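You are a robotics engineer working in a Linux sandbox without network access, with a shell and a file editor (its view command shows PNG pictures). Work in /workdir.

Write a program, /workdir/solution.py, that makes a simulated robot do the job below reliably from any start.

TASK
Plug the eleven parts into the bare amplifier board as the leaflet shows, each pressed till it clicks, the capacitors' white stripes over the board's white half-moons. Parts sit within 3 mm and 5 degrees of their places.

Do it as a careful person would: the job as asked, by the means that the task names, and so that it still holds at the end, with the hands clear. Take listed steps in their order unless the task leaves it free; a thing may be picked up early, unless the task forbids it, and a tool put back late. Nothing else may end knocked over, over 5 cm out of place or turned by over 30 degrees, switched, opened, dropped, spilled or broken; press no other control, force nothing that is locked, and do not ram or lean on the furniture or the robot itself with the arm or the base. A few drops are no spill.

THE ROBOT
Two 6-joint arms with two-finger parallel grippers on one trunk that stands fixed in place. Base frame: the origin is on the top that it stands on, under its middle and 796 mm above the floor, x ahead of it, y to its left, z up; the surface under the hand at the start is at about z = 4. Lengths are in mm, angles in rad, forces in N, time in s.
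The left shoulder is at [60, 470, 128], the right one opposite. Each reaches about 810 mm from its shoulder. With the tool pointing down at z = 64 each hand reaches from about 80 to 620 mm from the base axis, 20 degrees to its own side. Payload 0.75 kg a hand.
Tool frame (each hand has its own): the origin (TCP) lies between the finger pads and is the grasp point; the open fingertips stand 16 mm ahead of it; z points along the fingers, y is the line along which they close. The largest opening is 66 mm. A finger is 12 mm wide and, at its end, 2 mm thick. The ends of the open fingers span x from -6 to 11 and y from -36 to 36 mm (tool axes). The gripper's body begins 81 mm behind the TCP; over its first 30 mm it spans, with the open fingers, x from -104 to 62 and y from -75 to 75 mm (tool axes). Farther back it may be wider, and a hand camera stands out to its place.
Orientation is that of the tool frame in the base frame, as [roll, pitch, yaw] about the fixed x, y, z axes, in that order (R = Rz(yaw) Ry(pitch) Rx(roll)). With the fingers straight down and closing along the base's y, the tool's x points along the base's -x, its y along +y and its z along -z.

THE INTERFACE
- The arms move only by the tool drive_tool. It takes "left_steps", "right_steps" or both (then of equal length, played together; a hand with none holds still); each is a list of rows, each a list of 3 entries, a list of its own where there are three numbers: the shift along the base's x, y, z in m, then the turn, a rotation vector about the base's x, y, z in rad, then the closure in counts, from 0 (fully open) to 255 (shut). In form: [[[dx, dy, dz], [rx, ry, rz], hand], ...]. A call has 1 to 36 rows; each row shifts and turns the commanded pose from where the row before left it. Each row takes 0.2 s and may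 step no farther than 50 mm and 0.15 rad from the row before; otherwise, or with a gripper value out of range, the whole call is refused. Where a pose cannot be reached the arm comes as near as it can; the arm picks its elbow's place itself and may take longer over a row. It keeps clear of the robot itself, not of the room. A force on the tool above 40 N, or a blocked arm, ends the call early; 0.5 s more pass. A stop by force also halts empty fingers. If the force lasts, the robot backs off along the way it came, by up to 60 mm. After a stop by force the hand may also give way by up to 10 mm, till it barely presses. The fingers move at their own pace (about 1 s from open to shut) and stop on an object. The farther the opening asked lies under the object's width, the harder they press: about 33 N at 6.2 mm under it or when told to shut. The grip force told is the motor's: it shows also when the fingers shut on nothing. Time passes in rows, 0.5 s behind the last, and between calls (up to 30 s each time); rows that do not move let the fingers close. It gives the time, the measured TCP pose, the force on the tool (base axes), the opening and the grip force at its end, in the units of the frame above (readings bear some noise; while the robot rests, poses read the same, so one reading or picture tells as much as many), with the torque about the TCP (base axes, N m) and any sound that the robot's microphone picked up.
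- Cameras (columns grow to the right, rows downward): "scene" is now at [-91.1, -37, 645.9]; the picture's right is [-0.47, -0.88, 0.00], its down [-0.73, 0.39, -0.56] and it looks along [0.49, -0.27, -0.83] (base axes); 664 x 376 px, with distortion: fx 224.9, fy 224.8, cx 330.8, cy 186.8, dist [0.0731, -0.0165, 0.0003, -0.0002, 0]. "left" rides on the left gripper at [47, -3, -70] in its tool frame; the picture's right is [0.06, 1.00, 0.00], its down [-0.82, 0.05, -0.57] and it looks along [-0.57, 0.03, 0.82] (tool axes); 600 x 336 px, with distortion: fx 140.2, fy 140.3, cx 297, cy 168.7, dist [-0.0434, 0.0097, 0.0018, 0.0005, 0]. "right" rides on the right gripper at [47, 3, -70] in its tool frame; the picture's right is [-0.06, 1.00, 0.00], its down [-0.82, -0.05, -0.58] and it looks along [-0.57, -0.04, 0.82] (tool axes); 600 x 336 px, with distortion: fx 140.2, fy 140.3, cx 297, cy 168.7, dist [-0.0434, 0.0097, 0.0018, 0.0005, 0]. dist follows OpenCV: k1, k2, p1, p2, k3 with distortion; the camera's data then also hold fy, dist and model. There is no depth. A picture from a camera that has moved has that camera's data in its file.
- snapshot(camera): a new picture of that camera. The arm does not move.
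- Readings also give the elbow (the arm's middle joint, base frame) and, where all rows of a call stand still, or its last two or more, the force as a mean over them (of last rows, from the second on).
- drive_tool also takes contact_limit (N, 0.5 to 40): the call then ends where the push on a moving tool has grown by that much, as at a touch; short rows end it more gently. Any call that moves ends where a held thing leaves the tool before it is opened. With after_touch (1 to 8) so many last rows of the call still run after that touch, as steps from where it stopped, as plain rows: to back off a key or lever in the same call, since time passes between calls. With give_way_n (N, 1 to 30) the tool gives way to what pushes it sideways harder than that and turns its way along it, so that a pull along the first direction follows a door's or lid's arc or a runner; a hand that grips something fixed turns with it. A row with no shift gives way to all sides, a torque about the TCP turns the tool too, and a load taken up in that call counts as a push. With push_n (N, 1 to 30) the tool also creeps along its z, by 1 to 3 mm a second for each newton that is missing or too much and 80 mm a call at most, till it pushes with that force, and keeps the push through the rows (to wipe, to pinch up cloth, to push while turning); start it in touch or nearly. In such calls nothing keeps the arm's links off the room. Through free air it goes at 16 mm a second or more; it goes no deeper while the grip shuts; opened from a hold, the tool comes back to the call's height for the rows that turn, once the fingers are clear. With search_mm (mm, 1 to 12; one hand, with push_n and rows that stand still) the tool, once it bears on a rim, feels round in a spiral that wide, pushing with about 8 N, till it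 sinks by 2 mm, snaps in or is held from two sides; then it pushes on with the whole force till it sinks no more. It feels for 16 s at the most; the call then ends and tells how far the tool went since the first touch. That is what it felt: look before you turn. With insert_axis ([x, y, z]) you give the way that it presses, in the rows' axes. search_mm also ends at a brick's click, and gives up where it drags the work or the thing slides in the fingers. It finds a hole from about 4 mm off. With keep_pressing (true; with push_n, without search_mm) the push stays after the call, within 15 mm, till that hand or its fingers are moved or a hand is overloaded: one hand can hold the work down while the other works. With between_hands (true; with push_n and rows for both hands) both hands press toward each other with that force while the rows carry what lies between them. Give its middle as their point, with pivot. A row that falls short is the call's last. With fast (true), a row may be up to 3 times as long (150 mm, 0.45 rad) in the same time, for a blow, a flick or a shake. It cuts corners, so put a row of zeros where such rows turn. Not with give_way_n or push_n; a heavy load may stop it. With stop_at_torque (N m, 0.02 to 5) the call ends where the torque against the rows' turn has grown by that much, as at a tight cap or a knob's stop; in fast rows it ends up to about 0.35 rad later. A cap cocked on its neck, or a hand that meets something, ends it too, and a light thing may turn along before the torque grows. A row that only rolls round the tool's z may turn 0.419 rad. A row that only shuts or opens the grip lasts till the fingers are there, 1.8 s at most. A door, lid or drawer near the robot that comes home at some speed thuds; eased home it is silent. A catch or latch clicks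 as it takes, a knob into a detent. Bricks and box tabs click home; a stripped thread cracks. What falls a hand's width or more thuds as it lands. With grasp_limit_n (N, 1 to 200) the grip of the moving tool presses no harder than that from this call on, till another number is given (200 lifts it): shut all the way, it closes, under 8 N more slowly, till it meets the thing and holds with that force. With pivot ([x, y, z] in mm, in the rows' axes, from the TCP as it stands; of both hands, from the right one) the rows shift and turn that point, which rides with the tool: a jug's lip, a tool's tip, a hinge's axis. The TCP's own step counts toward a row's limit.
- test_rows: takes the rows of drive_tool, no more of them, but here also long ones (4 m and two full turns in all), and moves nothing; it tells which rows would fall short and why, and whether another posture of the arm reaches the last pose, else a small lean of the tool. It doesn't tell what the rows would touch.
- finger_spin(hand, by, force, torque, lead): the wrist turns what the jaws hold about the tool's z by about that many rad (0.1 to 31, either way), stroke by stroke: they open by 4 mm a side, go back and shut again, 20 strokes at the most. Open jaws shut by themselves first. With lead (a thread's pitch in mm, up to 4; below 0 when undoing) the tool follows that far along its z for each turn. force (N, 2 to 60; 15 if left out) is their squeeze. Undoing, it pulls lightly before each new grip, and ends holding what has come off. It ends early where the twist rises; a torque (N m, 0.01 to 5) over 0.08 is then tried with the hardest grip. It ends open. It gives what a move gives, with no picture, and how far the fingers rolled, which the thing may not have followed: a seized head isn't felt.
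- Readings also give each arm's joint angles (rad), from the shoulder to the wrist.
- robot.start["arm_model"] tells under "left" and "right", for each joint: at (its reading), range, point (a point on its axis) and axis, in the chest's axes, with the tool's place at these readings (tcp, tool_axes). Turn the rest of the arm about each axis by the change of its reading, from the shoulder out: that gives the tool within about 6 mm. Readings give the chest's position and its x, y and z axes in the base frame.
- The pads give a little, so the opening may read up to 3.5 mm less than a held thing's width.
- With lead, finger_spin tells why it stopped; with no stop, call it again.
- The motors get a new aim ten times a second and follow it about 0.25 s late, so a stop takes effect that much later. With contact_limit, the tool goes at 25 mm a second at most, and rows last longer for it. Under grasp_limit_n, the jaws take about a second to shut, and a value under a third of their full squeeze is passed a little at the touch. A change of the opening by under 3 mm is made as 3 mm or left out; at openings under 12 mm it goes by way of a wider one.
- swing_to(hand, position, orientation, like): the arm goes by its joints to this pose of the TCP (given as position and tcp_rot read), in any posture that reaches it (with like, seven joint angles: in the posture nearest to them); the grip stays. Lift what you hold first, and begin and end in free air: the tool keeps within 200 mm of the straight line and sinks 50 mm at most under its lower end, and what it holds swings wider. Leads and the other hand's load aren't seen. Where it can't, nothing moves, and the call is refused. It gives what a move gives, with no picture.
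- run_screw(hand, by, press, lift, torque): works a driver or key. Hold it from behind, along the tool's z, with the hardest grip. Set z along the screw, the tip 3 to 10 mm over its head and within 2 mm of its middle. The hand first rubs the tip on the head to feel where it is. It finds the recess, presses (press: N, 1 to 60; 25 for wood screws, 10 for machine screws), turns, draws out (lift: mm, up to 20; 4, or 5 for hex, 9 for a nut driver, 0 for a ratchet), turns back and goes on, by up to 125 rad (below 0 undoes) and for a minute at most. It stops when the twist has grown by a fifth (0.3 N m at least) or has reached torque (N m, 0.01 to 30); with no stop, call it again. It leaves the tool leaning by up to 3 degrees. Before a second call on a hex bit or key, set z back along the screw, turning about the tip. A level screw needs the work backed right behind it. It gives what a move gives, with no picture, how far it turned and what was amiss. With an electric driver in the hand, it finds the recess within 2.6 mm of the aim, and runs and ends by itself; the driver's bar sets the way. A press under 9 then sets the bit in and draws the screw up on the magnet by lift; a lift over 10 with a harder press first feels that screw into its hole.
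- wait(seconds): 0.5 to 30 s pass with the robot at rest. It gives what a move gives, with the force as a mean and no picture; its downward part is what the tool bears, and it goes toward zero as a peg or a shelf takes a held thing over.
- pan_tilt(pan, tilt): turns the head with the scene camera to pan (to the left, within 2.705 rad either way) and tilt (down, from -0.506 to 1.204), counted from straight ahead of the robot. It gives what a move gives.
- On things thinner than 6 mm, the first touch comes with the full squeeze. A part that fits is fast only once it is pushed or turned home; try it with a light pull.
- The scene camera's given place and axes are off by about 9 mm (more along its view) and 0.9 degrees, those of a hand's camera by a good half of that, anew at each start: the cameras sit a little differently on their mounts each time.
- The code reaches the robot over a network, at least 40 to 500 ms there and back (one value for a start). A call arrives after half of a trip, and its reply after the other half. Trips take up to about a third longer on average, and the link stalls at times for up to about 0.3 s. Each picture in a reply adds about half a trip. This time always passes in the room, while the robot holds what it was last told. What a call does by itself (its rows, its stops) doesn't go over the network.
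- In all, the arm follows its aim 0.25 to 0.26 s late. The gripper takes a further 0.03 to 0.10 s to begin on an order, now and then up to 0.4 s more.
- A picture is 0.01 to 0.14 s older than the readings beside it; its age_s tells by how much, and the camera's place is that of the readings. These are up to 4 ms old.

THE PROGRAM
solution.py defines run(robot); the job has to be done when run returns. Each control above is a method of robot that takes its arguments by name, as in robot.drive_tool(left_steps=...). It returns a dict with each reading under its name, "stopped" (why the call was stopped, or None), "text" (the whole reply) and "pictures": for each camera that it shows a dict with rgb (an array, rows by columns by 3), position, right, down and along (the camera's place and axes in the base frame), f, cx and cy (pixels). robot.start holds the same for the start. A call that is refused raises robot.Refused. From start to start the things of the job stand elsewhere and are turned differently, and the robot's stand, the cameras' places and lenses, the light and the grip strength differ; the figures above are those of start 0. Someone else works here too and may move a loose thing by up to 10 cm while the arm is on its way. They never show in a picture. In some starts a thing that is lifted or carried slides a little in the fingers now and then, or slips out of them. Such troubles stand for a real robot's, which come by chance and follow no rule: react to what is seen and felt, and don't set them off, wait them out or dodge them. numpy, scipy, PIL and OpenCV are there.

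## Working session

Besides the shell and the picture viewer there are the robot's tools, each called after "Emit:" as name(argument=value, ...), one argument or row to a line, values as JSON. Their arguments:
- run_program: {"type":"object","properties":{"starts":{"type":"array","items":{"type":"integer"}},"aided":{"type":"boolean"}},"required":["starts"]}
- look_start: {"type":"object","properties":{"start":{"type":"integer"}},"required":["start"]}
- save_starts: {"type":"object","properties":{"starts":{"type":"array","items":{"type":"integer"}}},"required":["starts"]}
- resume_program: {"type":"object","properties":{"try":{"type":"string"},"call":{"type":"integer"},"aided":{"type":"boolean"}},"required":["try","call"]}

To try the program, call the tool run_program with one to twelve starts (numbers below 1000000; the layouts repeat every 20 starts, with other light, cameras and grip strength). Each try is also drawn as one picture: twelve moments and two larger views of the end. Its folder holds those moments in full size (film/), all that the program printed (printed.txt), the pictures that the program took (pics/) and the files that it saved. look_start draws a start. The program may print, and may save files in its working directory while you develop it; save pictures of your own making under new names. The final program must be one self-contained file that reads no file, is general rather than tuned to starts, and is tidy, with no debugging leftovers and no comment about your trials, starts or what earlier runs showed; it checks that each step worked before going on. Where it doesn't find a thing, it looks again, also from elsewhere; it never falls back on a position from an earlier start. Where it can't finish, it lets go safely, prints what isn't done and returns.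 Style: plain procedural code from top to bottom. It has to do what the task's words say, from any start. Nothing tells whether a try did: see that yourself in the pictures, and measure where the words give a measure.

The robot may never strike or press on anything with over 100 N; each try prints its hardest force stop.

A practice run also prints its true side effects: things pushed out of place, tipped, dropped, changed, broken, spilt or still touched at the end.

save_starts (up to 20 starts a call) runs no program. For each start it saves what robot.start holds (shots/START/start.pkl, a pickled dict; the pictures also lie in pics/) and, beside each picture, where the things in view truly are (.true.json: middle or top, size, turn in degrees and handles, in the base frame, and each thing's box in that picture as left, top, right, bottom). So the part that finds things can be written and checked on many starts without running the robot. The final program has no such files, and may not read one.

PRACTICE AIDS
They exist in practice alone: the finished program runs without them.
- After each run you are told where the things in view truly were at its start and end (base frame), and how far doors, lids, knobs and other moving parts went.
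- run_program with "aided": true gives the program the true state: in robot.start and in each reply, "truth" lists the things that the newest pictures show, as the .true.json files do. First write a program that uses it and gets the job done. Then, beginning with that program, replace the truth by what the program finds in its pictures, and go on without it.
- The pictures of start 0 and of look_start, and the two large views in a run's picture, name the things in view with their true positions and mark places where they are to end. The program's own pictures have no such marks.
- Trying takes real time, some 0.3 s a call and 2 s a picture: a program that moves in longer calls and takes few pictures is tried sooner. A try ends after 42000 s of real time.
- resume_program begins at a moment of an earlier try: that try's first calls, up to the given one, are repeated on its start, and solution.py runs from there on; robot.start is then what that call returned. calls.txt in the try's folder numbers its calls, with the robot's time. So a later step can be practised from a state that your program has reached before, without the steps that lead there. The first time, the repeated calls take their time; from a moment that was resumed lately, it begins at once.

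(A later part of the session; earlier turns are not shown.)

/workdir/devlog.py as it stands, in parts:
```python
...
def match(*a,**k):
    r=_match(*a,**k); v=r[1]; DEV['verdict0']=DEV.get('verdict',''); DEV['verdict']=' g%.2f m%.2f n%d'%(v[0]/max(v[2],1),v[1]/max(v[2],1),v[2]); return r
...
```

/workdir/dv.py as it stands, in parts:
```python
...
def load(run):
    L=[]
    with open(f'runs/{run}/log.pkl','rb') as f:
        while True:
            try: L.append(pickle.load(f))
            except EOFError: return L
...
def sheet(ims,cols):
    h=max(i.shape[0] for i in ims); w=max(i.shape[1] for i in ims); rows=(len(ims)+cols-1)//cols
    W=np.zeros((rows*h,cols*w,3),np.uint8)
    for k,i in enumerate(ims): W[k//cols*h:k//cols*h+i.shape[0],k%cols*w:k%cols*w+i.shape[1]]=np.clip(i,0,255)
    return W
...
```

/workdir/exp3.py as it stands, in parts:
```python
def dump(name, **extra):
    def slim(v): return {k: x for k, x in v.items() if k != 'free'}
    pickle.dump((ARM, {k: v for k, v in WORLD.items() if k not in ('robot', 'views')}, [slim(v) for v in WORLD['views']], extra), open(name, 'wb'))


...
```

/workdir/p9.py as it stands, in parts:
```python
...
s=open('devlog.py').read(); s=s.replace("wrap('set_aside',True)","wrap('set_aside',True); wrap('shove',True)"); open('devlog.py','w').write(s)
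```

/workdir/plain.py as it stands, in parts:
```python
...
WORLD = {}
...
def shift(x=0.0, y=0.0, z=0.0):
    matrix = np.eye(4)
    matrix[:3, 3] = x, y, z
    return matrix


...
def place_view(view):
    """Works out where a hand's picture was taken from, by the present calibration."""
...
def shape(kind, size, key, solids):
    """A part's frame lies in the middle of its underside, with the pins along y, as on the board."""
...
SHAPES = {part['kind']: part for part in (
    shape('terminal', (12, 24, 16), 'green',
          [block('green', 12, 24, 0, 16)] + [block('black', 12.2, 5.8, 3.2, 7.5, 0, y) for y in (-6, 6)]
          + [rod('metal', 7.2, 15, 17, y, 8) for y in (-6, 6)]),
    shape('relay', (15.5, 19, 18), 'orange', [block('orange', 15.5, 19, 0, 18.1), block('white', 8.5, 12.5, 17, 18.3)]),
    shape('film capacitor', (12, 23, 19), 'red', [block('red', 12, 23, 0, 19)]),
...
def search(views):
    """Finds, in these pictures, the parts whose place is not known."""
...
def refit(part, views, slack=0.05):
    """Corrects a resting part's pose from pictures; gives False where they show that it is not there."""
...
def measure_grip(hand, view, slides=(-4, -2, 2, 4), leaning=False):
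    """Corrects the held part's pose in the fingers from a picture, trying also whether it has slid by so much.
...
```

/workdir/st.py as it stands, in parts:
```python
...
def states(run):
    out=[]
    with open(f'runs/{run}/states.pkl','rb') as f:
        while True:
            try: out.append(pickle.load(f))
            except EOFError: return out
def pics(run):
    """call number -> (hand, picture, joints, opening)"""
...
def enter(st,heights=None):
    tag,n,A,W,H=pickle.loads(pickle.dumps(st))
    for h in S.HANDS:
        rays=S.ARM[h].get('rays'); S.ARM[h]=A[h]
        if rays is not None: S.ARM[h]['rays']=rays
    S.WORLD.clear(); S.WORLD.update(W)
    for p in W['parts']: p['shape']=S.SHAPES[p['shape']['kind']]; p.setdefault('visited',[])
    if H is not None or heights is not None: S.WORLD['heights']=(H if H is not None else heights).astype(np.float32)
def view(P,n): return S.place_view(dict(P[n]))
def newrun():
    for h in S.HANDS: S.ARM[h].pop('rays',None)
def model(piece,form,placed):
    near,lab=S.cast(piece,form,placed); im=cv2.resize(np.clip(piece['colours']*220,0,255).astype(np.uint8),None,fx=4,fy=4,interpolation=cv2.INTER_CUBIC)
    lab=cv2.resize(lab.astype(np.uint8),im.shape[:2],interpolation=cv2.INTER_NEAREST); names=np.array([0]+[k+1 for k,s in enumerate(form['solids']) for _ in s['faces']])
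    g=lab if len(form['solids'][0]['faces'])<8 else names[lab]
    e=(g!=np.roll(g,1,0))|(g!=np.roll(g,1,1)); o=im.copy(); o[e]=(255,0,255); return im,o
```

```bash
cd /workdir; for d in runs/015_*; do r=${d#runs/}; grep -E "refit" $d/trace.txt | grep -E "TR d" | python3 -c "
import sys,re,numpy as np
for l in sys.stdin:
    m=re.search(r'TR d\[(.*?)\]',l); v=np.array(m[1].split(),float)
    if np.hypot(*v[:2])>3: print('$r',re.sub(r' +',' ',l)[:200].rstrip())
"; done | cut -c1-200 | head -70
```

```text
015_start123 521 1270.0 - refit blue @T[ 355.1 -241.7 25.1]/0/2 [view] = True [-4.1 9.7 0. ] [-0. -0. 2.3]TR d[ 1.8 -2.7 3. ] yaw -29 (-116) tilt 34/0 g1.07 m1.20 n317
015_start123 523 1272.5 - refit blue @T[ 355.4 -241.3 25.1]/0/1 [view] = True [0.3 0.4 0. ] [-0. -0. -0.7]TR d[ 1.5 -3.1 3. ] yaw -28 (-116) tilt 34/0 g1.37 m0.55 n401
015_start123 717 1724.3 - refit coole@T[ 376.1 -450.6 15.5]/0/-2 [view] = False [0. 0. 0.] [0. 0. 0.]TR d[-6. -2. 0.8] yaw -1 (-93) tilt 0/0 g0.76 m1.02 n742
015_start124 437 1014.0 - refit coole@T[ 376. -359.4 16.2]/0/1 [view] = True [-8.1 -0.2 0. ] [-0. -0. 0.4]TR d[10.7 0.2 0.4] yaw 0 (-88) tilt 0/0 g1.01 m0.70 n1070
015_start124 526 1193.9 - refit coole@T[ 391.2 -171. 25.7]/0/179 [view] = False [0. 0. 0.] [0. 0. 0.]TR d[ 32.6 0.3 -11. ] yaw 0 (90) tilt 157/0 g0.38 m1.42 n838
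015_start124 589 1390.4 - refit coole@T[207.5 -21.2 11.6]/87/-158 [view] = True [-4.2 9.6 0.2] [-0.7 1.4 -7.7]TR d[ 216.3 -139. 13. ] yaw -22 (90) tilt 157/88 g0.47 m0.70 n1038
015_start124 591 1393.2 - refit coole@T[207.7 -13.7 11.7]/87/-159 [view] = True [0.2 7.5 0.1] [0. 0.8 0.6]TR d[ 216. -146.5 12.9] yaw -20 (90) tilt 157/88 g1.05 m0.34 n1332
015_start124 616 1485.7 - refit coole@T[ 246.8 -104.1 9.5]/83/-6 [view] = True [-1.1 5.1 0.2] [0.6 1.2 1.3]TR d[178.2 -56.3 14.3] yaw 7 (90) tilt 157/83 g1.93 m0.41 n1051
015_start124 618 1488.3 - refit coole@T[ 246.5 -104.7 9.7]/83/-5 [view] = True [-0.3 -0.6 0.2] [0.8 1.1 0.8]TR d[178.4 -55.7 14.2] yaw 6 (90) tilt 157/84 g1.49 m0.46 n1302
015_start124 632 1531.0 - refit coole@T[249.8 -97.1 29.4]/171/95 [view] = True [4.2 9.5 0.8] [ 0. 3.7 -2.2]TR d[174.5 -72.7 6.6] yaw 85 (90) tilt 157/172 g1.89 m0.80 n1566
015_start124 634 1533.8 - refit coole@T[250.1 -87.6 29.4]/171/95 [view] = True [0.3 9.5 0. ] [0.1 0.4 0.2]TR d[174.3 -82.2 6.6] yaw 85 (90) tilt 157/172 g1.66 m1.16 n1540
015_start124 650 1587.3 - refit coole@T[253.8 -71.8 8.6]/85/-1 [view] = True [ 3.3 -7.4 2.8] [0.2 1.2 3.5]TR d[170.2 -88.5 15.6] yaw 1 (90) tilt 157/85 g1.55 m1.03 n1223
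015_start124 652 1590.0 - refit coole@T[253.8 -71.8 8.6]/85/-1 [view] = False [0. 0. 0.] [0. 0. 0.]TR d[170.2 -88.5 15.6] yaw 1 (90) tilt 157/85 g1.13 m1.80 n1343
015_start127 191 359.3 - refit film @T[435.9 -9.7 16.3]/112/0? [view] = True [ 0.1 -0.3 0. ] [-0.1 -0.1 -0. ]TR d[-5.1 -0.3 -1.7] yaw -1 (-90) tilt 69/112 g2.22 m0.13 n633
015_start127 193 360.9 - refit film @T[435.8 -9.4 16.3]/111/0? [view] = True [-0.1 0.3 0. ] [ 0.2 0.1 -0.6]TR d[-4.9 -0.7 -1.7] yaw -1 (-90) tilt 69/112 g1.64 m0.29 n802
015_start127 253 526.2 - refit film @T[173.4 -34.6 6. ]/90/-151? [view] = True [-2.3 -1.9 0.4] [ 0.1 0.8 -0.1]TR d[3. 2.5 0.2] yaw -30 (-91) tilt 90/90 g4.22 m0.28 n912
015_start127 255 528.0 - refit film @T[173.5 -34.2 6.2]/90/101? [view] = True [0.2 0.4 0.2] [ 0.3 -0.3 -0.1]TR d[ 2.8 2.1 -0. ] yaw 78 (-91) tilt 90/90 g4.10 m0.35 n974
015_start127 355 730.3 - refit blue @T[ 335. -414.1 16. ]/0/-171 [view] = True [ 4.8 -0.1 -0.1] [-0. -0. 3.]TR d[-3.2 -0.1 0.2] yaw -2 (97) tilt 0/1 g0.49 m0.71 n217
015_start127 359 738.5 - refit blue @T[ 334.8 -413.7 16. ]/0/-170 [view] = True [-0.2 0.4 0. ] [-0. 0. 0.5]TR d[-3. -0.5 0.2] yaw -2 (97) tilt 0/1 g0.60 m1.02 n308
015_start127 361 740.2 - refit blue @T[ 334.9 -413.5 16. ]/0/-170 [view] = True [0.1 0.2 0. ] [-0. -0. -0.2]TR d[-3.1 -0.7 0.2] yaw -2 (97) tilt 0/1 g0.47 m0.68 n361
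015_start128  78 210.1 - refit termi@T[ 328.3 -433.4 16.9]/0/0 [view] = True [0.4 0.1 0. ] [ 0. -0. -0.2]TR d[ 3.3 -0.8 0.1] yaw 1 (-90) tilt 0/0 g2.80 m0.27 n564
015_start128  80 212.7 - refit termi@T[ 328. -433.3 16.9]/0/0 [view] = True [-0.3 0.1 0. ] [ 0. -0. 0.3]TR d[ 3.6 -0.9 0.1] yaw 0 (-90) tilt 0/0 g2.72 m0.30 n698
015_start128 125 320.0 - refit termi@T[188.7 -0.9 6.5]/88/-45 [view] = True [-0.5 0. -0.1] [-1. -1.2 0.3]TR d[-1.7 -3.9 0.9] yaw 2 (46) tilt 90/89 g3.27 m0.69 n923
015_start128 127 322.6 - refit termi@T[188.5 -0.8 6.9]/88/-48 [view] = True [-0.2 0. 0.4] [0. 0.1 0.3]TR d[-1.5 -3.9 0.4] yaw 4 (46) tilt 90/89 g3.74 m0.28 n938
015_start128 148 366.1 - refit termi@T[332.6 -68.9 16.7]/0/-1 [view] = True [ 0.3 0.2 -0. ] [ 0. -0. 0.9]TR d[-3.1 -1.4 0.7] yaw 1 (90) tilt 0/0 g1.89 m0.23 n476
015_start128 150 368.6 - refit termi@T[332.4 -69.1 16.7]/0/-1 [view] = True [-0.3 -0.2 -0. ] [ 0. 0. -0.]TR d[-2.8 -1.2 0.7] yaw 1 (90) tilt 0/0 g1.89 m0.15 n578
015_start128 171 409.5 - refit relay@T[335. -23.3 16.7]/0/-1 [view] = True [-0.4 -0.1 -0. ] [ 0. -0. 0.1]TR d[-3. -0.8 0.1] yaw 1 (90) tilt 0/0 g2.32 m0.19 n523
015_start128 173 412.0 - refit relay@T[335.1 -22.8 16.7]/0/-1 [view] = True [ 0.1 0.6 -0. ] [ 0. -0. -0.3]TR d[-3.1 -1.4 0.1] yaw 1 (90) tilt 0/0 g1.93 m0.20 n649
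015_start128 271 622.4 - refit trans@T[394.3 39.3 16.7]/0/-1 [12] 0.60 = False [0. 0. 0.] [0. 0. 0.]TR d[ 9.8 2.2 -0.1] yaw 1 (-90) tilt 0/0 g1.61 m1.27 n2426
015_start128 271 622.4 - refit film @T[297.7 52.1 11.5]/105/-1 [12] 0.60 = True [ 1.1 -0.1 0.3] [ 0.9 -0.4 -0.3]TR d[-4.3 -3. -0.1] yaw -0 (-92) tilt 105/106 g3.19 m0.17 n2095
015_start128 271 622.4 - refit blue @T[251.1 22.6 7.9]/91/-35? [12] 0.60 = True [ 0.3 -0.1 -0.2] [-1.2 -0.7 0.3]TR d[-3.5 -3.5 -0.1] yaw -87 (147) tilt 90/91 g3.29 m0.38 n1007
015_start128 271 622.4 - refit coole@T[ 396.2 -432.5 46.3]/175/88 [12] 0.60 = True [ 8. 7. -0.1] [ 1.2 2.8 -1.2]TR d[ -5.8 -24.4 -7.7] yaw -89 (-90) tilt 0/175 g1.89 m0.54 n2335
015_start128 274 641.8 - refit film @T[296.6 53.3 11.6]/105/0 [view] = True [-1. 1.2 0.1] [0.5 0. 0.7]TR d[-3.3 -4.2 -0.2] yaw -3 (-92) tilt 105/106 g2.66 m0.16 n612
015_start128 276 644.4 - refit film @T[296.6 53.1 11.7]/105/2 [view] = True [-0. -0.3 0.1] [ 0.4 -0.1 0.2]TR d[-3.3 -3.9 -0.3] yaw -5 (-92) tilt 105/106 g2.51 m0.21 n764
015_start128 304 730.1 - refit film @T[187.5 29.3 6.5]/89/-41? [view] = True [-0.4 -0.4 -0.2] [-1. -0.7 0.2]TR d[-3. -4.3 0.1] yaw -2 (47) tilt 90/89 g4.19 m0.21 n993
015_start128 306 732.7 - refit film @T[187.8 29.5 6.8]/89/-59? [view] = True [0.3 0.1 0.4] [ 0.1 0.4 -0.1]TR d[-3.3 -4.4 -0.2] yaw 17 (47) tilt 90/90 g3.70 m0.49 n1030
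015_start128 323 769.9 - refit film @T[348.2 26.3 16.8]/0/-1 [view] = True [ 0. 0.1 -1.2] [ 0. -0. -0.8]TR d[-4. -0.9 0.3] yaw 1 (90) tilt 0/0 g2.41 m0.11 n511
015_start128 327 778.2 - refit film @T[348.3 26.7 16.8]/0/0 [view] = True [ 0.1 0.4 -0. ] [0. 0. 0.6]TR d[-4.2 -1.2 0.3] yaw 1 (90) tilt 0/0 g1.99 m0.20 n473
015_start128 329 780.9 - refit film @T[348.5 27. 16.8]/0/0 [view] = True [0.2 0.3 0. ] [-0. 0. 0.1]TR d[-4.4 -1.5 0.3] yaw 1 (90) tilt 0/0 g1.73 m0.32 n600
015_start128 350 825.8 - refit choke@T[ 388.2 -407.7 16.8]/0/0 [view] = True [-0.1 0.5 0. ] [ 0. -0. 0.]TR d[3.2 0.6 1.1] yaw 1 (-90) tilt 0/0 g3.68 m0.20 n415
015_start128 352 828.5 - refit choke@T[ 388. -407.8 16.8]/0/0 [view] = True [-0.2 -0.1 0. ] [ 0. -0. -0.]TR d[3.4 0.7 1.1] yaw 1 (-90) tilt 0/0 g3.46 m0.25 n547
015_start128 385 934.8 - refit blue @T[251.7 21.5 7.8]/90/-33? [view] = True [ 1.2 -1.5 -0.1] [-4.8 -6.4 0.2]TR d[-3.8 -2. 1.1] yaw -89 (147) tilt 90/91 g3.11 m0.26 n462
015_start128 387 937.4 - refit blue @T[251.7 21.6 7.7]/90/-33? [view] = True [ 0. 0.1 -0.1] [1.6 2.6 0.1]TR d[-3.8 -2.1 1.1] yaw -89 (147) tilt 90/91 g2.84 m0.37 n556
015_start128 433 1049.6 - refit blue @T[ 323.8 -472. 16.9]/0/-2 [view] = True [-0.2 -0.2 0.2] [-0. -0. -3.1]TR d[ 3.6 -0.2 0.8] yaw 2 (-91) tilt 0/1 g0.75 m0.97 n243
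015_start128 437 1056.9 - refit blue @T[ 324.1 -471.8 16.9]/0/-4 [view] = True [ 0.3 0.2 -0. ] [ 0. -0. -1.7]TR d[ 3.4 -0.4 0.8] yaw 3 (-91) tilt 0/1 g0.29 m1.38 n293
015_start128 470 1136.9 - refit coole@T[ 394.3 -431. 45.5]/176/-63 [view] = True [-4.6 7.6 0. ] [-0.9 0.2 -0.2]TR d[ -6. -27.8 -6. ] yaw 62 (-91) tilt 0/177 g1.57 m0.51 n526
015_start128 472 1139.9 - refit coole@T[ 394.1 -439.2 45.4]/177/-65 [view] = True [-0.2 -8.2 -0. ] [ 0.2 0.7 -2.4]TR d[ -5.6 -19.7 -6. ] yaw 64 (-91) tilt 0/178 g1.70 m0.62 n557
015_start128 529 1333.3 - refit trans@T[407.5 41.5 16.8]/0/0 [13] 0.60 = True [0.4 0.2 0. ] [ 0. 0. -0.]TR d[-3.7 0. -0.4] yaw 1 (-90) tilt 0/0 g2.44 m0.59 n2389
015_start128 533 1360.9 - refit coole@T[ 382.2 -459.8 16.8]/0/-2 [view] = True [ 0.9 -0.4 0. ] [0. 0. 0.3]TR d[ 3.5 0.4 -0.4] yaw 2 (-91) tilt 0/0 g0.99 m0.35 n681
015_start128 535 1363.5 - refit coole@T[ 382.2 -459.9 16.8]/0/-2 [view] = True [ 0. -0. 0.] [-0. -0. 0.]TR d[ 3.5 0.4 -0.4] yaw 2 (-91) tilt 0/0 g0.65 m0.84 n856
015_start128 558 1418.5 - refit trans@T[407.7 40.7 16.8]/0/0 [view] = True [ 0.3 -0.8 0. ] [ 0. -0. 0.]TR d[-4.1 1.5 -0.1] yaw 1 (-90) tilt 0/0 g2.00 m0.48 n876
015_start128 560 1421.2 - refit trans@T[407.8 40.9 16.8]/0/-1 [view] = True [0.1 0.2 0. ] [ 0. -0. -0.3]TR d[-4.2 1.3 -0.1] yaw 1 (-90) tilt 0/0 g2.23 m0.35 n1156
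015_start129 450 929.0 - refit coole@T[ 379. -352.2 16.5]/0/0 [view] = False [0. 0. 0.] [0. 0. 0.]TR d[-6.2 -2.7 0.5] yaw 1 (-89) tilt 0/0 g0.60 m0.86 n790
015_start130  77 161.1 - refit termi@T[ 326.3 -328.4 16.3]/0/0 [view] = True [ 0.1 -0.1 0. ] [ 0. -0. -0.1]TR d[-3.4 0.6 0.2] yaw -1 (-90) tilt 0/0 g3.16 m0.30 n525
015_start130  79 162.7 - refit termi@T[ 326.2 -328.4 16.3]/0/0 [view] = True [-0.1 0. 0. ] [-0. -0. 0.]TR d[-3.3 0.6 0.1] yaw -1 (-90) tilt 0/0 g2.72 m0.46 n643
015_start130 215 427.3 - refit film @T[168.7 14.7 6.7]/90/-178? [view] = True [-2.9 -1.5 0.8] [ 0.2 0.8 -0.2]TR d[ 3.9 2.2 -0.2] yaw -3 (89) tilt 90/91 g4.16 m0.36 n788
015_start130 217 429.1 - refit film @T[168.7 14.7 6.7]/90/-178? [view] = True [0. 0. 0.] [0. 0. 0.]TR d[ 3.9 2.2 -0.2] yaw -3 (89) tilt 90/91 g4.16 m0.36 n788
015_start130 271 522.5 - refit choke@T[ 385.5 -301.2 16.3]/0/0 [view] = True [-0.3 0.3 0. ] [ 0. 0. -0.]TR d[-3.2 -0.6 1. ] yaw -1 (-90) tilt 0/0 g3.72 m0.31 n353
015_start130 273 524.1 - refit choke@T[ 385.4 -301.3 16.3]/0/0 [view] = True [-0. -0.1 -0. ] [ 0. -0. 0.]TR d[-3.1 -0.5 1. ] yaw -1 (-90) tilt 0/0 g2.33 m0.97 n437
015_start130 365 714.3 - refit coole@T[ 402.4 -369.8 44.9]/171/-48 [15] 0.60 = False [0. 0. 0.] [0. 0. 0.]TR d[-19.4 19.9 -6.8] yaw 49 (-90) tilt 0/172 g0.35 m1.18 n991
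015_start130 408 817.0 - refit coole@T[ 385.4 -351.3 16.1]/0/0 [15] 0.60 = True [ 0.2 -0.3 0. ] [-0. 0. -0.1]TR d[-3. -0.4 0.4] yaw -0 (-90) tilt 0/0 g1.03 m0.83 n1639
015_start130 450 931.0 - refit blue @T[ 326.2 -366.4 16.2]/0/-175 [view] = True [ 0.8 0.1 -2.6] [-0. 0. 4.1]TR d[-3.8 0.7 0.3] yaw -1 (94) tilt 0/1 g-0.19 m1.11 n201
015_start130 454 939.3 - refit blue @T[ 325.6 -366.2 16.2]/0/-175 [view] = True [-0.5 0.3 -0. ] [ 0. -0. 0.2]TR d[-3.3 0.4 0.3] yaw -1 (94) tilt 0/1 g0.00 m0.83 n276
015_start130 456 940.9 - refit blue @T[ 325.5 -366.2 16.2]/0/-174 [view] = True [-0.1 -0. 0. ] [-0. -0. 0.1]TR d[-3.2 0.4 0.3] yaw -1 (94) tilt 0/1 g0.41 m0.78 n309
015_start130 481 983.6 - refit coole@T[ 378.7 -351.9 16.1]/0/0 [view] = True [-6.8 -0.6 -0. ] [-0. -0. 0.2]TR d[ 3.1 -0.4 0.8] yaw -1 (-90) tilt 0/0 g1.02 m0.72 n649
015_start130 483 985.4 - refit coole@T[ 374.6 -351.9 16.1]/0/1 [view] = True [-4.1 0.1 0. ] [-0. -0. 0.3]TR d[ 7.2 -0.5 0.8] yaw -1 (-90) tilt 0/0 g0.95 m0.60 n790
015_start130 568 1128.2 - refit coole@T[ 391.2 -173.5 25.7]/0/179 [view] = False [0. 0. 0.] [0. 0. 0.]TR d[-13.2 -1.5 4. ] yaw -1 (88) tilt 29/0 g0.50 m1.84 n629
015_start130 684 1413.0 - refit tall @T[ 383.9 -251.8 16.1]/0/-178 [view] = True [ 0.2 -0. 0. ] [-0. 0. 1.7]TR d[-2.5 -1.8 0.5] yaw -2 (90) tilt 0/0 g0.46 m1.12 n625
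015_start131  77 175.2 - refit termi@T[ 337.2 -323.4 16.1]/0/1 [view] = True [ 0.2 0.2 -0. ] [ 0. -0. 0.2]TR d[-6. 0.6 0.1] yaw -1 (-90) tilt 0/0 g2.44 m0.25 n463
015_start131  79 177.2 - refit termi@T[ 337.1 -323.7 16.1]/0/1 [view] = True [-0.1 -0.3 -0. ] [ 0. 0. -0.2]TR d[-5.9 0.9 0.1] yaw -1 (-90) tilt 0/0 g2.16 m0.45 n560Exception ignored on flushing sys.stdout:
BrokenPipeError: [Errno 32] Broken pipe
Exception ignored on flushing sys.stdout:
BrokenPipeError: [Errno 32] Broken pipe
```

```bash
cd /workdir; cat > u1.py <<'E'
from st import *
import sys
run=sys.argv[1]; ns=list(map(int,sys.argv[2].split(','))); kind=sys.argv[3]
ST=states(run); P=pics(run); out=[]
_m=S.match
def m(*a,**k):
    r=_m(*a,**k); LOG.append((a[0],)+r); return r
S.match=m
for n in ns:
    st=[s for s in ST if s[0]=='refit' and s[1]==n][0]; enter(st); LOG=[]
    part=[p for p in S.WORLD['parts'] if p['shape']['kind'].startswith(kind) and p['pose'] is not None][0]; T0=part['pose'].copy()
    v=view(P,n); r=S.refit(part,[v]); print(n,r,T0[:3,3],part['pose'][:3,3])
    im,o=model(LOG[0][0][0],part['shape'],T0); out+= [cv2.resize(im,(300,300)),cv2.resize(o,(300,300))]
    for ps,T,ver in LOG:
        print('   ',T[:3,3]-T0[:3,3],ver[:2]/ver[2],ver[2]); out.append(cv2.resize(model(ps[0],part['shape'],T)[1],(300,300)))
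cv2.imwrite('k4.png',sheet(out,5)[...,::-1])
E
python3 u1.py 015_start124 435,437 cooler
```

```text
435 True [ 387.63 -360.16   16.2 ] [ 384.05 -359.18   16.2 ]
    [ 0.3   1.13 -0.  ] [0.87 0.8 ] 842.384521484375
    [-7.69  0.87 -0.03] [0.99 0.67] 856.357177734375
    [-3.58  0.98 -0.02] [1.03 0.68] 849.1163940429688
437 True [ 384.05 -359.18   16.2 ] [ 375.99 -359.43   16.2 ]
    [ 0.12  0.06 -0.02] [0.98 0.74] 1058.30029296875
    [-8.06 -0.25 -0.04] [0.93 0.59] 1085.102294921875
    [-3.89 -0.09 -0.07] [1.01 0.7 ] 1070.3076171875
```

View /workdir/k4.png

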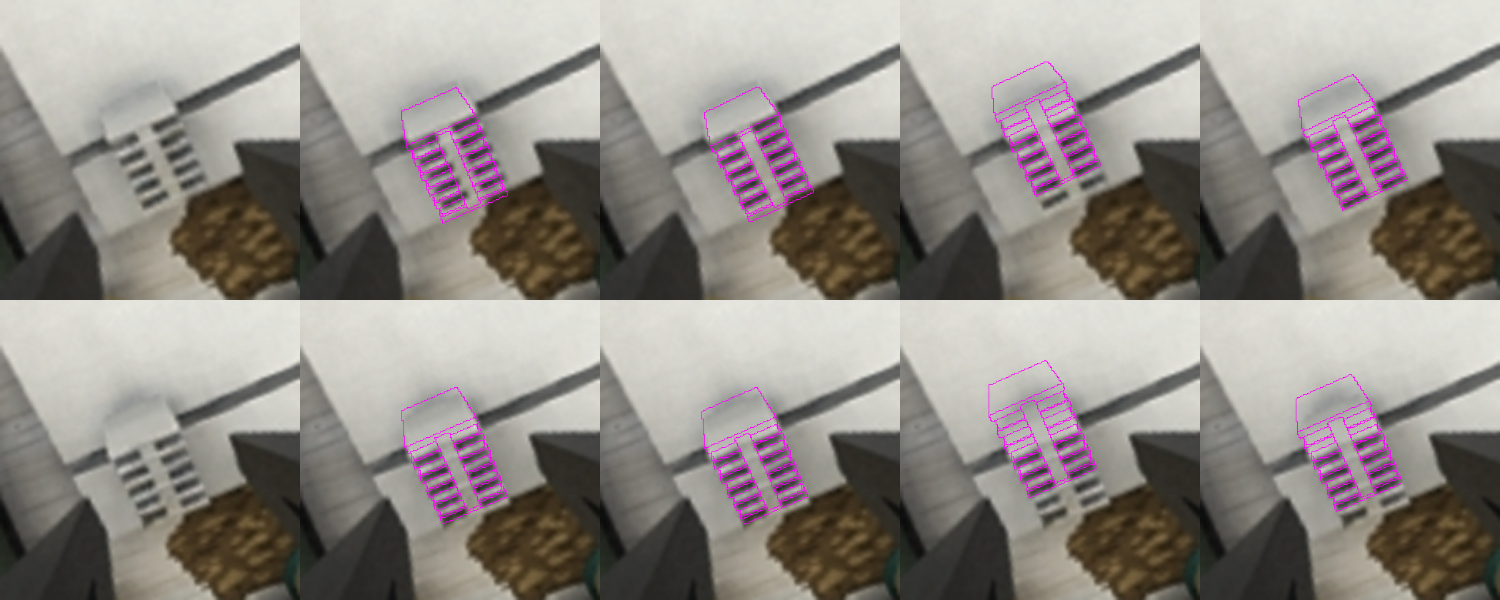

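```bash
cd /workdir; cat > u2.py <<'E'
from st import *
import glob,re,sys
C=[]
for d in sorted(glob.glob('runs/014_*')+glob.glob('runs/015_*')):
    run=d[5:]; ST=states(run); P=pics(run); L={}
    for l in open(d+'/trace.txt'):
        m=re.match(r'\s*(\d+)\s+[\d.]+\s+- (refit|measure_grip) (.*)',l)
        if m: L.setdefault((m[2],int(m[1])),[]).append(m[3])
    for st in ST:
        k=(st[0],st[1])
        if k in L and len(L[k])==1 and st[1] in P:
            l=L[k][0]; t=re.search(r'TR d\[(.*?)\] yaw (\S+) \S+ tilt (\d+)/(\d+)',l); tr=np.array(t[1].split()+[t[2],t[3],t[4]],float) if t else None
            if st[0]=='refit' and '[view]' in l and l.startswith('coole'):
                C.append(('R',run[-3:],st,P[st[1]],tr,l))
            if st[0]=='measure_grip':
                h=l.split()[0]; held=st[2][h]['held']
                if held and held['shape']['kind']=='cooler': C.append(('G',run[-3:],st,P[st[1]],tr,l))
pickle.dump(C,open('cool.pkl','wb')); print(len(C))
for c in C: print(c[0],c[1],c[2][1],c[4])
E
python3 u2.py | awk '{printf "%s | ", $0; if(NR%3==0) print ""}' | sed -E 's/ +/ /g; s/\. / /g' | head -70
```

```text
168 | R 100 471 [-3 -1.5 0 -1 0 0 ] | R 100 481 [-0.3 -0.9 -0 -1 0 0 ] | 
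R 100 483 [-0.2 -0.6 -0 -1 0 0 ] | G 100 487 [ 0.1 -0 0.3 -1 0 0 ] | G 100 490 [ 0.4 -0.3 -0.3 -0 0 0 ] | 
G 100 494 [ 0 0.3 -0 -0 0 0 ] | R 103 471 [-4.2 -1.4 0.4 -1 0 0 ] | R 103 479 [-0.2 0.5 0.4 -1 0 0 ] | 
R 103 481 [-0.4 0.4 0.4 -1 0 0 ] | G 103 485 [-0.4 0.7 0.7 -0 0 0 ] | G 103 488 [ 0.3 -0.4 0.1 -0 0 0 ] | 
G 103 492 [ 0.2 4.7 0 -0 0 0 ] | G 103 508 [ 0.4 0.3 0.3 -0 0 0 ] | G 103 511 [ 0.6 0.5 0.3 -0 0 0 ] | 
G 103 515 [ 0.2 -3.7 -0 -0 0 0 ] | G 103 531 [-0.3 0 0.2 -0 1 1 ] | G 103 534 [ 0.4 -0.1 0.2 -0 0 0 ] | 
G 103 538 [ 0.9 3.9 0 -0 0 0 ] | G 103 554 [1.1 0.1 0.3 0 0 0 ] | G 103 557 [ 0.6 0.4 -0.4 -0 0 0 ] | 
G 103 561 [ 0.4 4.9 0 -0 0 0 ] | G 103 577 [-0 0.2 0 -0 0 0 ] | R 104 663 [ 0.1 -0.3 0.3 -0 0 0 ] | 
R 104 665 [ 0.1 -0.3 0.3 -0 0 0 ] | G 104 669 [-0.4 -0.6 -0 0 0 0 ] | G 104 671 [-0.2 -0.5 -0.4 0 0 0 ] | 
G 104 675 [ 0.3 -0.3 -0 0 0 0 ] | R 105 352 [-4.6 -0.7 0.1 -1 0 0 ] | R 105 354 [-4.2 -0.5 0.1 -0 0 0 ] | 
G 105 359 [-2.9 -0.9 0.1 -1 0 0 ] | G 105 361 [-0.9 -1 -0.6 -1 0 0 ] | G 105 365 [-0.2 -0.6 -0 -0 0 0 ] | 
R 109 545 [-2.4 0.1 0.5 1 0 0 ] | R 109 547 [-2.7 -0 0.5 -1 0 0 ] | G 109 551 [-1.7 0.1 1.1 -1 0 0 ] | 
G 109 553 [-1.6 -0.1 -2.3 -1 0 0 ] | G 109 557 [-0.3 -0.5 -0 -0 0 0 ] | R 110 469 [-3.5 -0.4 0 -1 0 0 ] | 
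R 110 471 [-3.4 -0.5 0.1 -1 0 0 ] | G 110 475 [-2.8 -0.6 0.6 -1 0 0 ] | G 110 478 [-1.2 -0.3 -0.1 -1 0 0 ] | 
G 110 482 [-0.6 -0.2 -0 -1 0 0 ] | R 111 578 [-7.1 -0.5 0.5 -2 0 0 ] | R 111 580 [-6.4 -0.3 0.5 -2 0 0 ] | 
G 111 584 [-6.9 -0.3 1.4 -1 0 0 ] | G 111 586 [-1.8 -1 0.7 -1 0 0 ] | G 111 590 [-1.6 -0 -0 -1 0 0 ] | 
R 114 334 [-2.9 -0.3 0 -0 0 0 ] | R 114 336 [-2.9 -0.5 -0 -1 0 0 ] | G 114 340 [-2.9 -0.8 0.2 -1 0 0 ] | 
G 114 343 [-0.3 -0.8 -0 -1 0 0 ] | G 114 347 [-0.6 0.3 -0 -1 0 0 ] | R 115 363 [ 1.3 -0 0.3 1 0 0 ] | 
R 115 365 [ 1.8 -0 0.3 1 0 0 ] | G 115 370 [ 2.3 -0.4 0.5 0 0 0 ] | G 115 372 [ 0.3 0.4 -0.8 1 0 0 ] | 
G 115 376 [ 0.4 0.6 -0 1 1 0 ] | R 116 414 [-4 -0.9 0.1 0 0 0 ] | R 116 424 [-0.6 0.1 0.1 1 0 0 ] | 
R 116 426 [-0.3 0.2 0.1 1 0 0 ] | G 116 430 [-0.5 -0.2 0.3 0 0 0 ] | G 116 433 [0.1 0.1 0.3 0 0 0 ] | 
G 116 437 [ 0.2 0.2 -0 0 0 0 ] | R 118 368 [ 0.8 -0.2 0.1 0 0 0 ] | R 118 370 [ 0.5 -0.5 0.1 0 0 0 ] | 
G 118 374 [ 0.4 -0.4 -0.5 -0 0 0 ] | G 118 376 [-0.8 -0.3 -0.2 -0 0 0 ] | G 118 380 [ 0.6 0 -0 0 0 0 ] | 
R 119 383 [-3.4 -2.5 0.5 -1 0 0 ] | R 119 391 [ 1.6 0.1 0.5 -1 0 0 ] | R 119 393 [1.2 0.1 0.5 0 0 0 ] | 
G 119 397 [ 1.3 -0.1 0 -0 0 0 ] | G 119 400 [ 0.2 0.1 -0.1 0 0 0 ] | G 119 404 [ 0.2 0.2 -0 0 1 0 ] | 
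R 120 436 [-1.2 -1 0.4 1 0 0 ] | R 120 438 [-1.2 -0.9 0.4 0 0 0 ] | G 120 442 [-1.1 -1 0.8 -1 0 0 ] | 
G 120 444 [-1 -0.4 -0.2 -1 0 0 ] | G 120 448 [ 0 0.2 -0 -0 0 0 ] | R 123 717 [-6 -2 0.8 -1 0 0 ] | 
R 123 725 [-1.4 0.2 0.7 -0 0 0 ] | R 123 727 [-1.6 0 0.7 -0 0 0 ] | G 123 731 [-1.6 0.7 0.9 0 0 0 ] | 
G 123 734 [-0.4 -0.7 0.4 -0 0 0 ] | G 123 738 [ 0.2 -0.1 0 -0 0 0 ] | R 124 435 [ 2.7 -0.1 0.4 0 0 0 ] | 
R 124 437 [10.7 0.2 0.4 0 0 0 ] | G 124 441 [11 -0.1 0.3 -0 0 0 ] | G 124 443 [-6.5 0.1 -2.7 0 0 0 ] | 
G 124 447 [-3.6 0.7 0 0 0 1 ] | G 124 467 [-3.7 0.3 2.6 0 11 0 ] | G 124 470 [-3.9 0.6 2.4 0 12 0 ] | 
G 124 478 [-3 -0 0 0 13 0.] | R 124 526 [ 32.6 0.3 -11 0 157 0 ] | R 124 589 [ 216.3 -139 13 -22 157 88 ] | 
R 124 591 [ 216 -146.5 12.9 -20 157 88 ] | R 124 616 [178.2 -56.3 14.3 7 157 83 ] | R 124 618 [178.4 -55.7 14.2 6 157 84 ] | 
R 124 632 [174.5 -72.7 6.6 85 157 172 ] | R 124 634 [174.3 -82.2 6.6 85 157 172 ] | R 124 650 [170.2 -88.5 15.6 1 157 85 ] | 
R 124 652 [170.2 -88.5 15.6 1 157 85 ] | R 127 390 [ 0.1 -0.5 0.4 -1 0 0 ] | R 127 392 [ 0.2 -0.2 0.4 -0 0 0 ] | 
G 127 396 [-2.1 -0.9 -0.5 -1 0 0 ] | G 127 398 [-2.4 0.1 -3.4 -1 2 0 ] | G 127 404 [ 0.9 0.1 -0 -0 2 0 ] | 
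R 128 470 [ -6 -27.8 -6 62 0 177 ] | R 128 472 [ -5.6 -19.7 -6 64 0 178 ] | R 128 533 [ 3.5 0.4 -0.4 2 0 0 ] | 
R 128 535 [ 3.5 0.4 -0.4 2 0 0 ] | G 128 539 [ 4.2 -0.1 -0.9 1 0 0 ] | G 128 542 [ 1.1 0.8 -1 1 0 0 ] | 
G 128 546 [ 1.3 0.9 -0 1 0 0 ] | R 129 450 [-6.2 -2.7 0.5 1 0 0 ] | R 129 460 [-1.4 0.4 0.5 -0 0 0 ] | 
R 129 462 [-1.3 0.4 0.4 -1 0 0 ] | G 129 467 [-1.3 1 0.1 0 0 0 ] | G 129 470 [-0.5 0.1 0.3 -0 0 0 ] | 
G 129 474 [ 0.4 -0.4 -0 0 0 0 ] | R 130 481 [ 3.1 -0.4 0.8 -1 0 0 ] | R 130 483 [ 7.2 -0.5 0.8 -1 0 0 ] | 
G 130 487 [ 7.5 -0 0.7 -2 0 0 ] | G 130 489 [-14.6 0.2 1.5 -2 3 0 ] | G 130 494 [-16.6 0.8 0 -1 2 0 ] | 
G 130 510 [-19.1 0.6 0.4 -1 1 0 ] | G 130 513 [-19.1 0.8 0.9 -1 1 0 ] | G 130 517 [-19.3 1.1 0 -1 0 0 ] | 
R 130 568 [-13.2 -1.5 4 -1 29 0 ] | R 130 630 [-1 -0.5 -0.6 -0 29 31 ] | R 130 632 [-0.8 -0.7 -0.4 -1 29 31 ] | 
G 130 637 [-0.2 -0.1 -0.1 -0 30 31 ] | G 130 640 [-0.2 -0.3 -0.1 -0 1 0 ] | G 130 644 [-0.1 0.7 -0 -0 2 0 ] | 
R 131 458 [-4.5 -0.6 0.7 -2 0 0 ] | R 131 460 [-4.8 -0.7 0.7 -2 0 0 ] | G 131 464 [-6.6 -0.7 0.2 -1 0 0 ] | 
G 131 466 [-2 -1.4 -0.3 -2 0 0 ] | G 131 470 [-0.8 -0.1 -0 -1 0 0 ] | R 134 348 [ 41.1 -107.1 -1.3 50 0 82 ] | 
R 134 350 [ 42.6 -106.5 -1.2 53 0 82 ] | R 134 363 [ 39.6 -114.1 1.9 -89 0 91 ] | R 134 365 [ 44.8 -113.9 1.7 -90 0 93 ] | 
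R 134 379 [ 44.2 -113.7 2.6 -89 0 76 ] | R 134 395 [ 38.3 -111.1 1.1 90 0 81 ] | R 134 397 [ 36.6 -111.3 1.1 -90 0 80 ] | 
R 134 414 [ 45.5 -113.5 1.6 89 0 83 ] | R 134 416 [ 51.9 -113.5 1.3 88 0 83 ] | R 134 442 [-2.4 -0.2 0.5 -1 0 0 ] | 
R 134 444 [-2.5 -0.1 0.5 -1 0 0 ] | G 134 448 [-3.1 -0.8 0.9 -0 0 0 ] | G 134 450 [-0.7 -0.2 -0.2 -1 1 0 ] | 
G 134 454 [-0.6 0.1 -0 -1 0 0 ] | R 135 385 [2.7 0.5 0.3 1 0 0 ] | R 135 387 [ 2.8 -0 0.3 1 0 0 ] | 
G 135 392 [ 2.6 -0.5 0.4 0 0 0 ] | G 135 395 [ 1.1 -0.7 -0.1 0 0 0 ] | G 135 399 [ 1.1 0.6 -0 1 0 0 ] | 
R 136 397 [-0.4 0.1 0.1 1 0 0 ] | R 136 399 [-0.6 -0.3 0.1 0 0 0 ] | G 136 403 [-0.5 -0.1 -0.6 0 0 0 ] | 
G 136 405 [-0.6 0.6 0.2 -0 0 0 ] | G 136 409 [ 0.4 -0.4 -0 0 0 0 ] | R 137 302 [-5.6 -0.8 0.1 -2 0 0 ] | 
R 137 304 [-5.5 -0.7 0.2 -2 0 0 ] | G 137 308 [-5.6 -0.9 0.7 -2 0 0 ] | G 137 310 [-1.5 -0.9 -0.4 -1 0 0 ] | 
G 137 314 [-0.8 -1.2 -0 -1 0 0 ] | 
```

```bash
cd /workdir; cat > u3.py <<'E'
from st import *
import sys
C=pickle.load(open('cool.pkl','rb')); want=sys.argv[1].split(','); out=[]; last=None
_m=S.best_match
def m(*a,**k):
    global F; F=(a[0],a[2])+_m(*a,**k); return F[2:]
S.best_match=m
for kind,s,st,p,tr,l in C:
    if '%s:%d'%(s,st[1]) not in want: continue
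    if s!=last: newrun()
    last=s; enter(st); part=[q for q in S.WORLD['parts'] if q['shape']['kind']=='cooler'][0]; v=S.place_view(dict(p))
    if kind=='R': r=S.refit(part,[v])
    else: r=S.measure_grip(p['hand'],v)
    ps,T0,T,ver=F; im,o=model(ps[0],part['shape'],T); n=im.shape[0]; c=slice(n//6,n-n//6)
    im,o=[cv2.resize(x[c,c],(250,250),interpolation=cv2.INTER_CUBIC) for x in (im,o)]
    cv2.putText(im,'%s:%d %s g%.2f m%.2f'%(s,st[1],r,*(ver[:2]/ver[2])),(1,12),0,.42,(255,0,0),1); out+=[im,o]
cv2.imwrite('k4.png',sheet(out,6)[...,::-1])
E
python3 u3.py 100:471,100:483,100:487,103:471,116:414,123:717,123:727,123:731,129:450,130:481,130:483,135:387
```

```text
(no output)
```

View /workdir/k4.png

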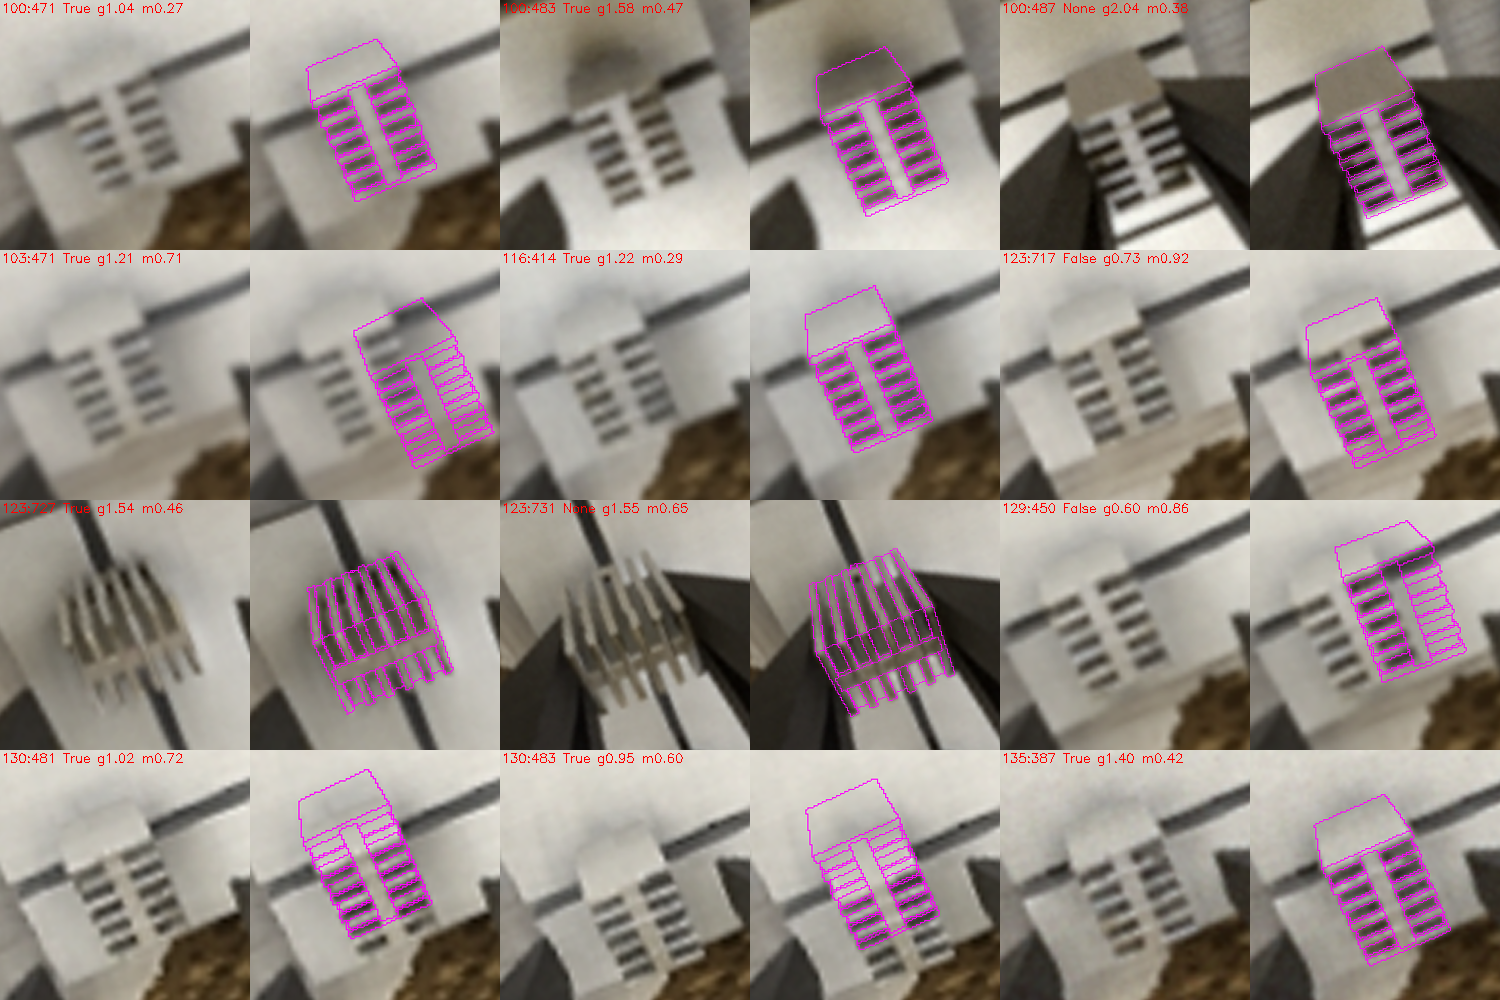

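```bash
cd /workdir; cat > u4.py <<'E'
from st import *
import sys,time
C=pickle.load(open('cool.pkl','rb')); last=None; OUT=[]
class Stop(Exception): pass
def m(*a,**k):
    global F; F=a; raise Stop
S.best_match=m
for kind,s,st,p,tr,l in C:
    if tr is None or np.hypot(*tr[:2])>25 or tr[4]>8: continue
    if s!=last: newrun()
    last=s; enter(st); part=[q for q in S.WORLD['parts'] if q['shape']['kind']=='cooler'][0]; v=S.place_view(dict(p))
    try:
        if kind=='R': S.refit(part,[v])
        else: S.measure_grip(p['hand'],v)
        continue
    except Stop: pass
    pieces,form,prior,spreads,starts,slack=F
    OUT.append((kind,s,st[1],pieces,prior,spreads,starts,slack,tr))
pickle.dump(OUT,open('cool2.pkl','wb')); print(len(OUT))
E
python3 u4.py
cat > u5.py <<'E'
from st import *
import sys,time
O=pickle.load(open('cool2.pkl','rb')); form=S.SHAPES['cooler']
for kind,s,n,pieces,prior,spreads,starts,slack,tr in O:
    if kind!='R': continue
    if '%s:%d'%(s,n) not in '100:471 103:471 123:717 129:450 130:481 130:483 124:435 124:437 119:383 111:578'.split(): continue
    fits=[]
    for x in np.arange(-10,10.1,2):
        for y in (-3,0,3):
            T,v=S.match(pieces,form,prior,spreads,(0.5,0.5,0,0,0,0),S.shift(x,y)@prior,slack); d=T[:3,3]-prior[:3,3]
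            if all(np.linalg.norm(d-f[0])>1 for f in fits): fits.append((d,v))
    fits.sort(key=lambda f:-(f[1][0]-2*f[1][1])/f[1][2])
    print(s,n,tr[:2],' | '.join('%s g%.2f m%.2f'%(f[0][:2].round(1),*(f[1][:2]/f[1][2])) for f in fits[:5]))
E
python3 u5.py
```

```text
142
100 471 [-3.  -1.5] [-3.  -0.7] g1.01 m0.28 | [-4.9 -0.7] g0.99 m0.39 | [-9.1 -0.7] g0.89 m0.38 | [-1.1 -0.7] g0.82 m0.49 | [ 3.1 -0.7] g0.52 m0.82
103 471 [-4.2 -1.4] [-6.  -1.6] g1.23 m0.28 | [-4.1 -1.8] g1.14 m0.26 | [-10.   -1.4] g1.10 m0.35 | [-2.2 -1.9] g0.98 m0.34 | [-8.4 -1.5] g0.99 m0.52
111 578 [-7.1 -0.5] [-2.6 -0.7] g1.24 m0.36 | [-4.5 -0.8] g1.10 m0.59 | [-0.7 -0.7] g1.11 m0.62 | [-8.7 -0.9] g0.97 m0.63 | [ 1.6 -0.7] g0.65 m1.00
119 383 [-3.4 -2.5] [-4.6 -2.3] g1.09 m0.41 | [-10.6  -2.1] g0.91 m0.63 | [-6.5 -2.2] g0.90 m0.68 | [-2.6 -2.3] g0.66 m0.81 | [-0.5 -2.4] g0.58 m0.91
123 717 [-6. -2.] [-4.4 -1.7] g1.34 m0.41 | [-6.3 -1.5] g1.19 m0.60 | [-2.4 -1.7] g1.07 m0.64 | [-10.3  -1.3] g1.01 m0.64 | [ 6.2 -2.1] g1.02 m0.81
124 435 [ 2.7 -0.1] [-1.7  1.1] g1.33 m0.41 | [-3.6  1. ] g1.05 m0.68 | [-7.7  0.9] g0.99 m0.67 | [-5.9  0.9] g0.90 m0.80 | [0.3 1.1] g0.87 m0.80
124 437 [10.7  0.2] [-8.1 -0.4] g0.92 m0.60 | [-3.9 -0.2] g0.99 m0.71 | [ 0.1 -0. ] g0.94 m0.78 | [-10.4  -0.4] g0.59 m0.81 | [ 2.  -0.4] g0.67 m0.88
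129 450 [-6.2 -2.7] [-4.6 -2.9] g1.22 m0.32 | [-10.6  -3.1] g1.00 m0.56 | [-6.5 -3. ] g0.90 m0.68 | [-2.5 -2.9] g0.72 m0.79 | [-0.4 -2.8] g0.47 m0.95
130 481 [ 3.1 -0.4] [-0.5 -0.6] g1.13 m0.73 | [-10.8  -0.7] g0.84 m0.60 | [-6.8 -0.6] g1.03 m0.71 | [-2.7 -0.6] g1.06 m0.74 | [ 1.1 -0.6] g1.01 m0.86
130 483 [ 7.2 -0.5] [6.  0.2] g1.43 m0.59 | [-8.5 -0.3] g0.83 m0.44 | [0.1 0. ] g1.03 m0.73 | [-4.7 -0. ] g0.77 m0.74 | [7.6 0.2] g1.04 m0.94
```

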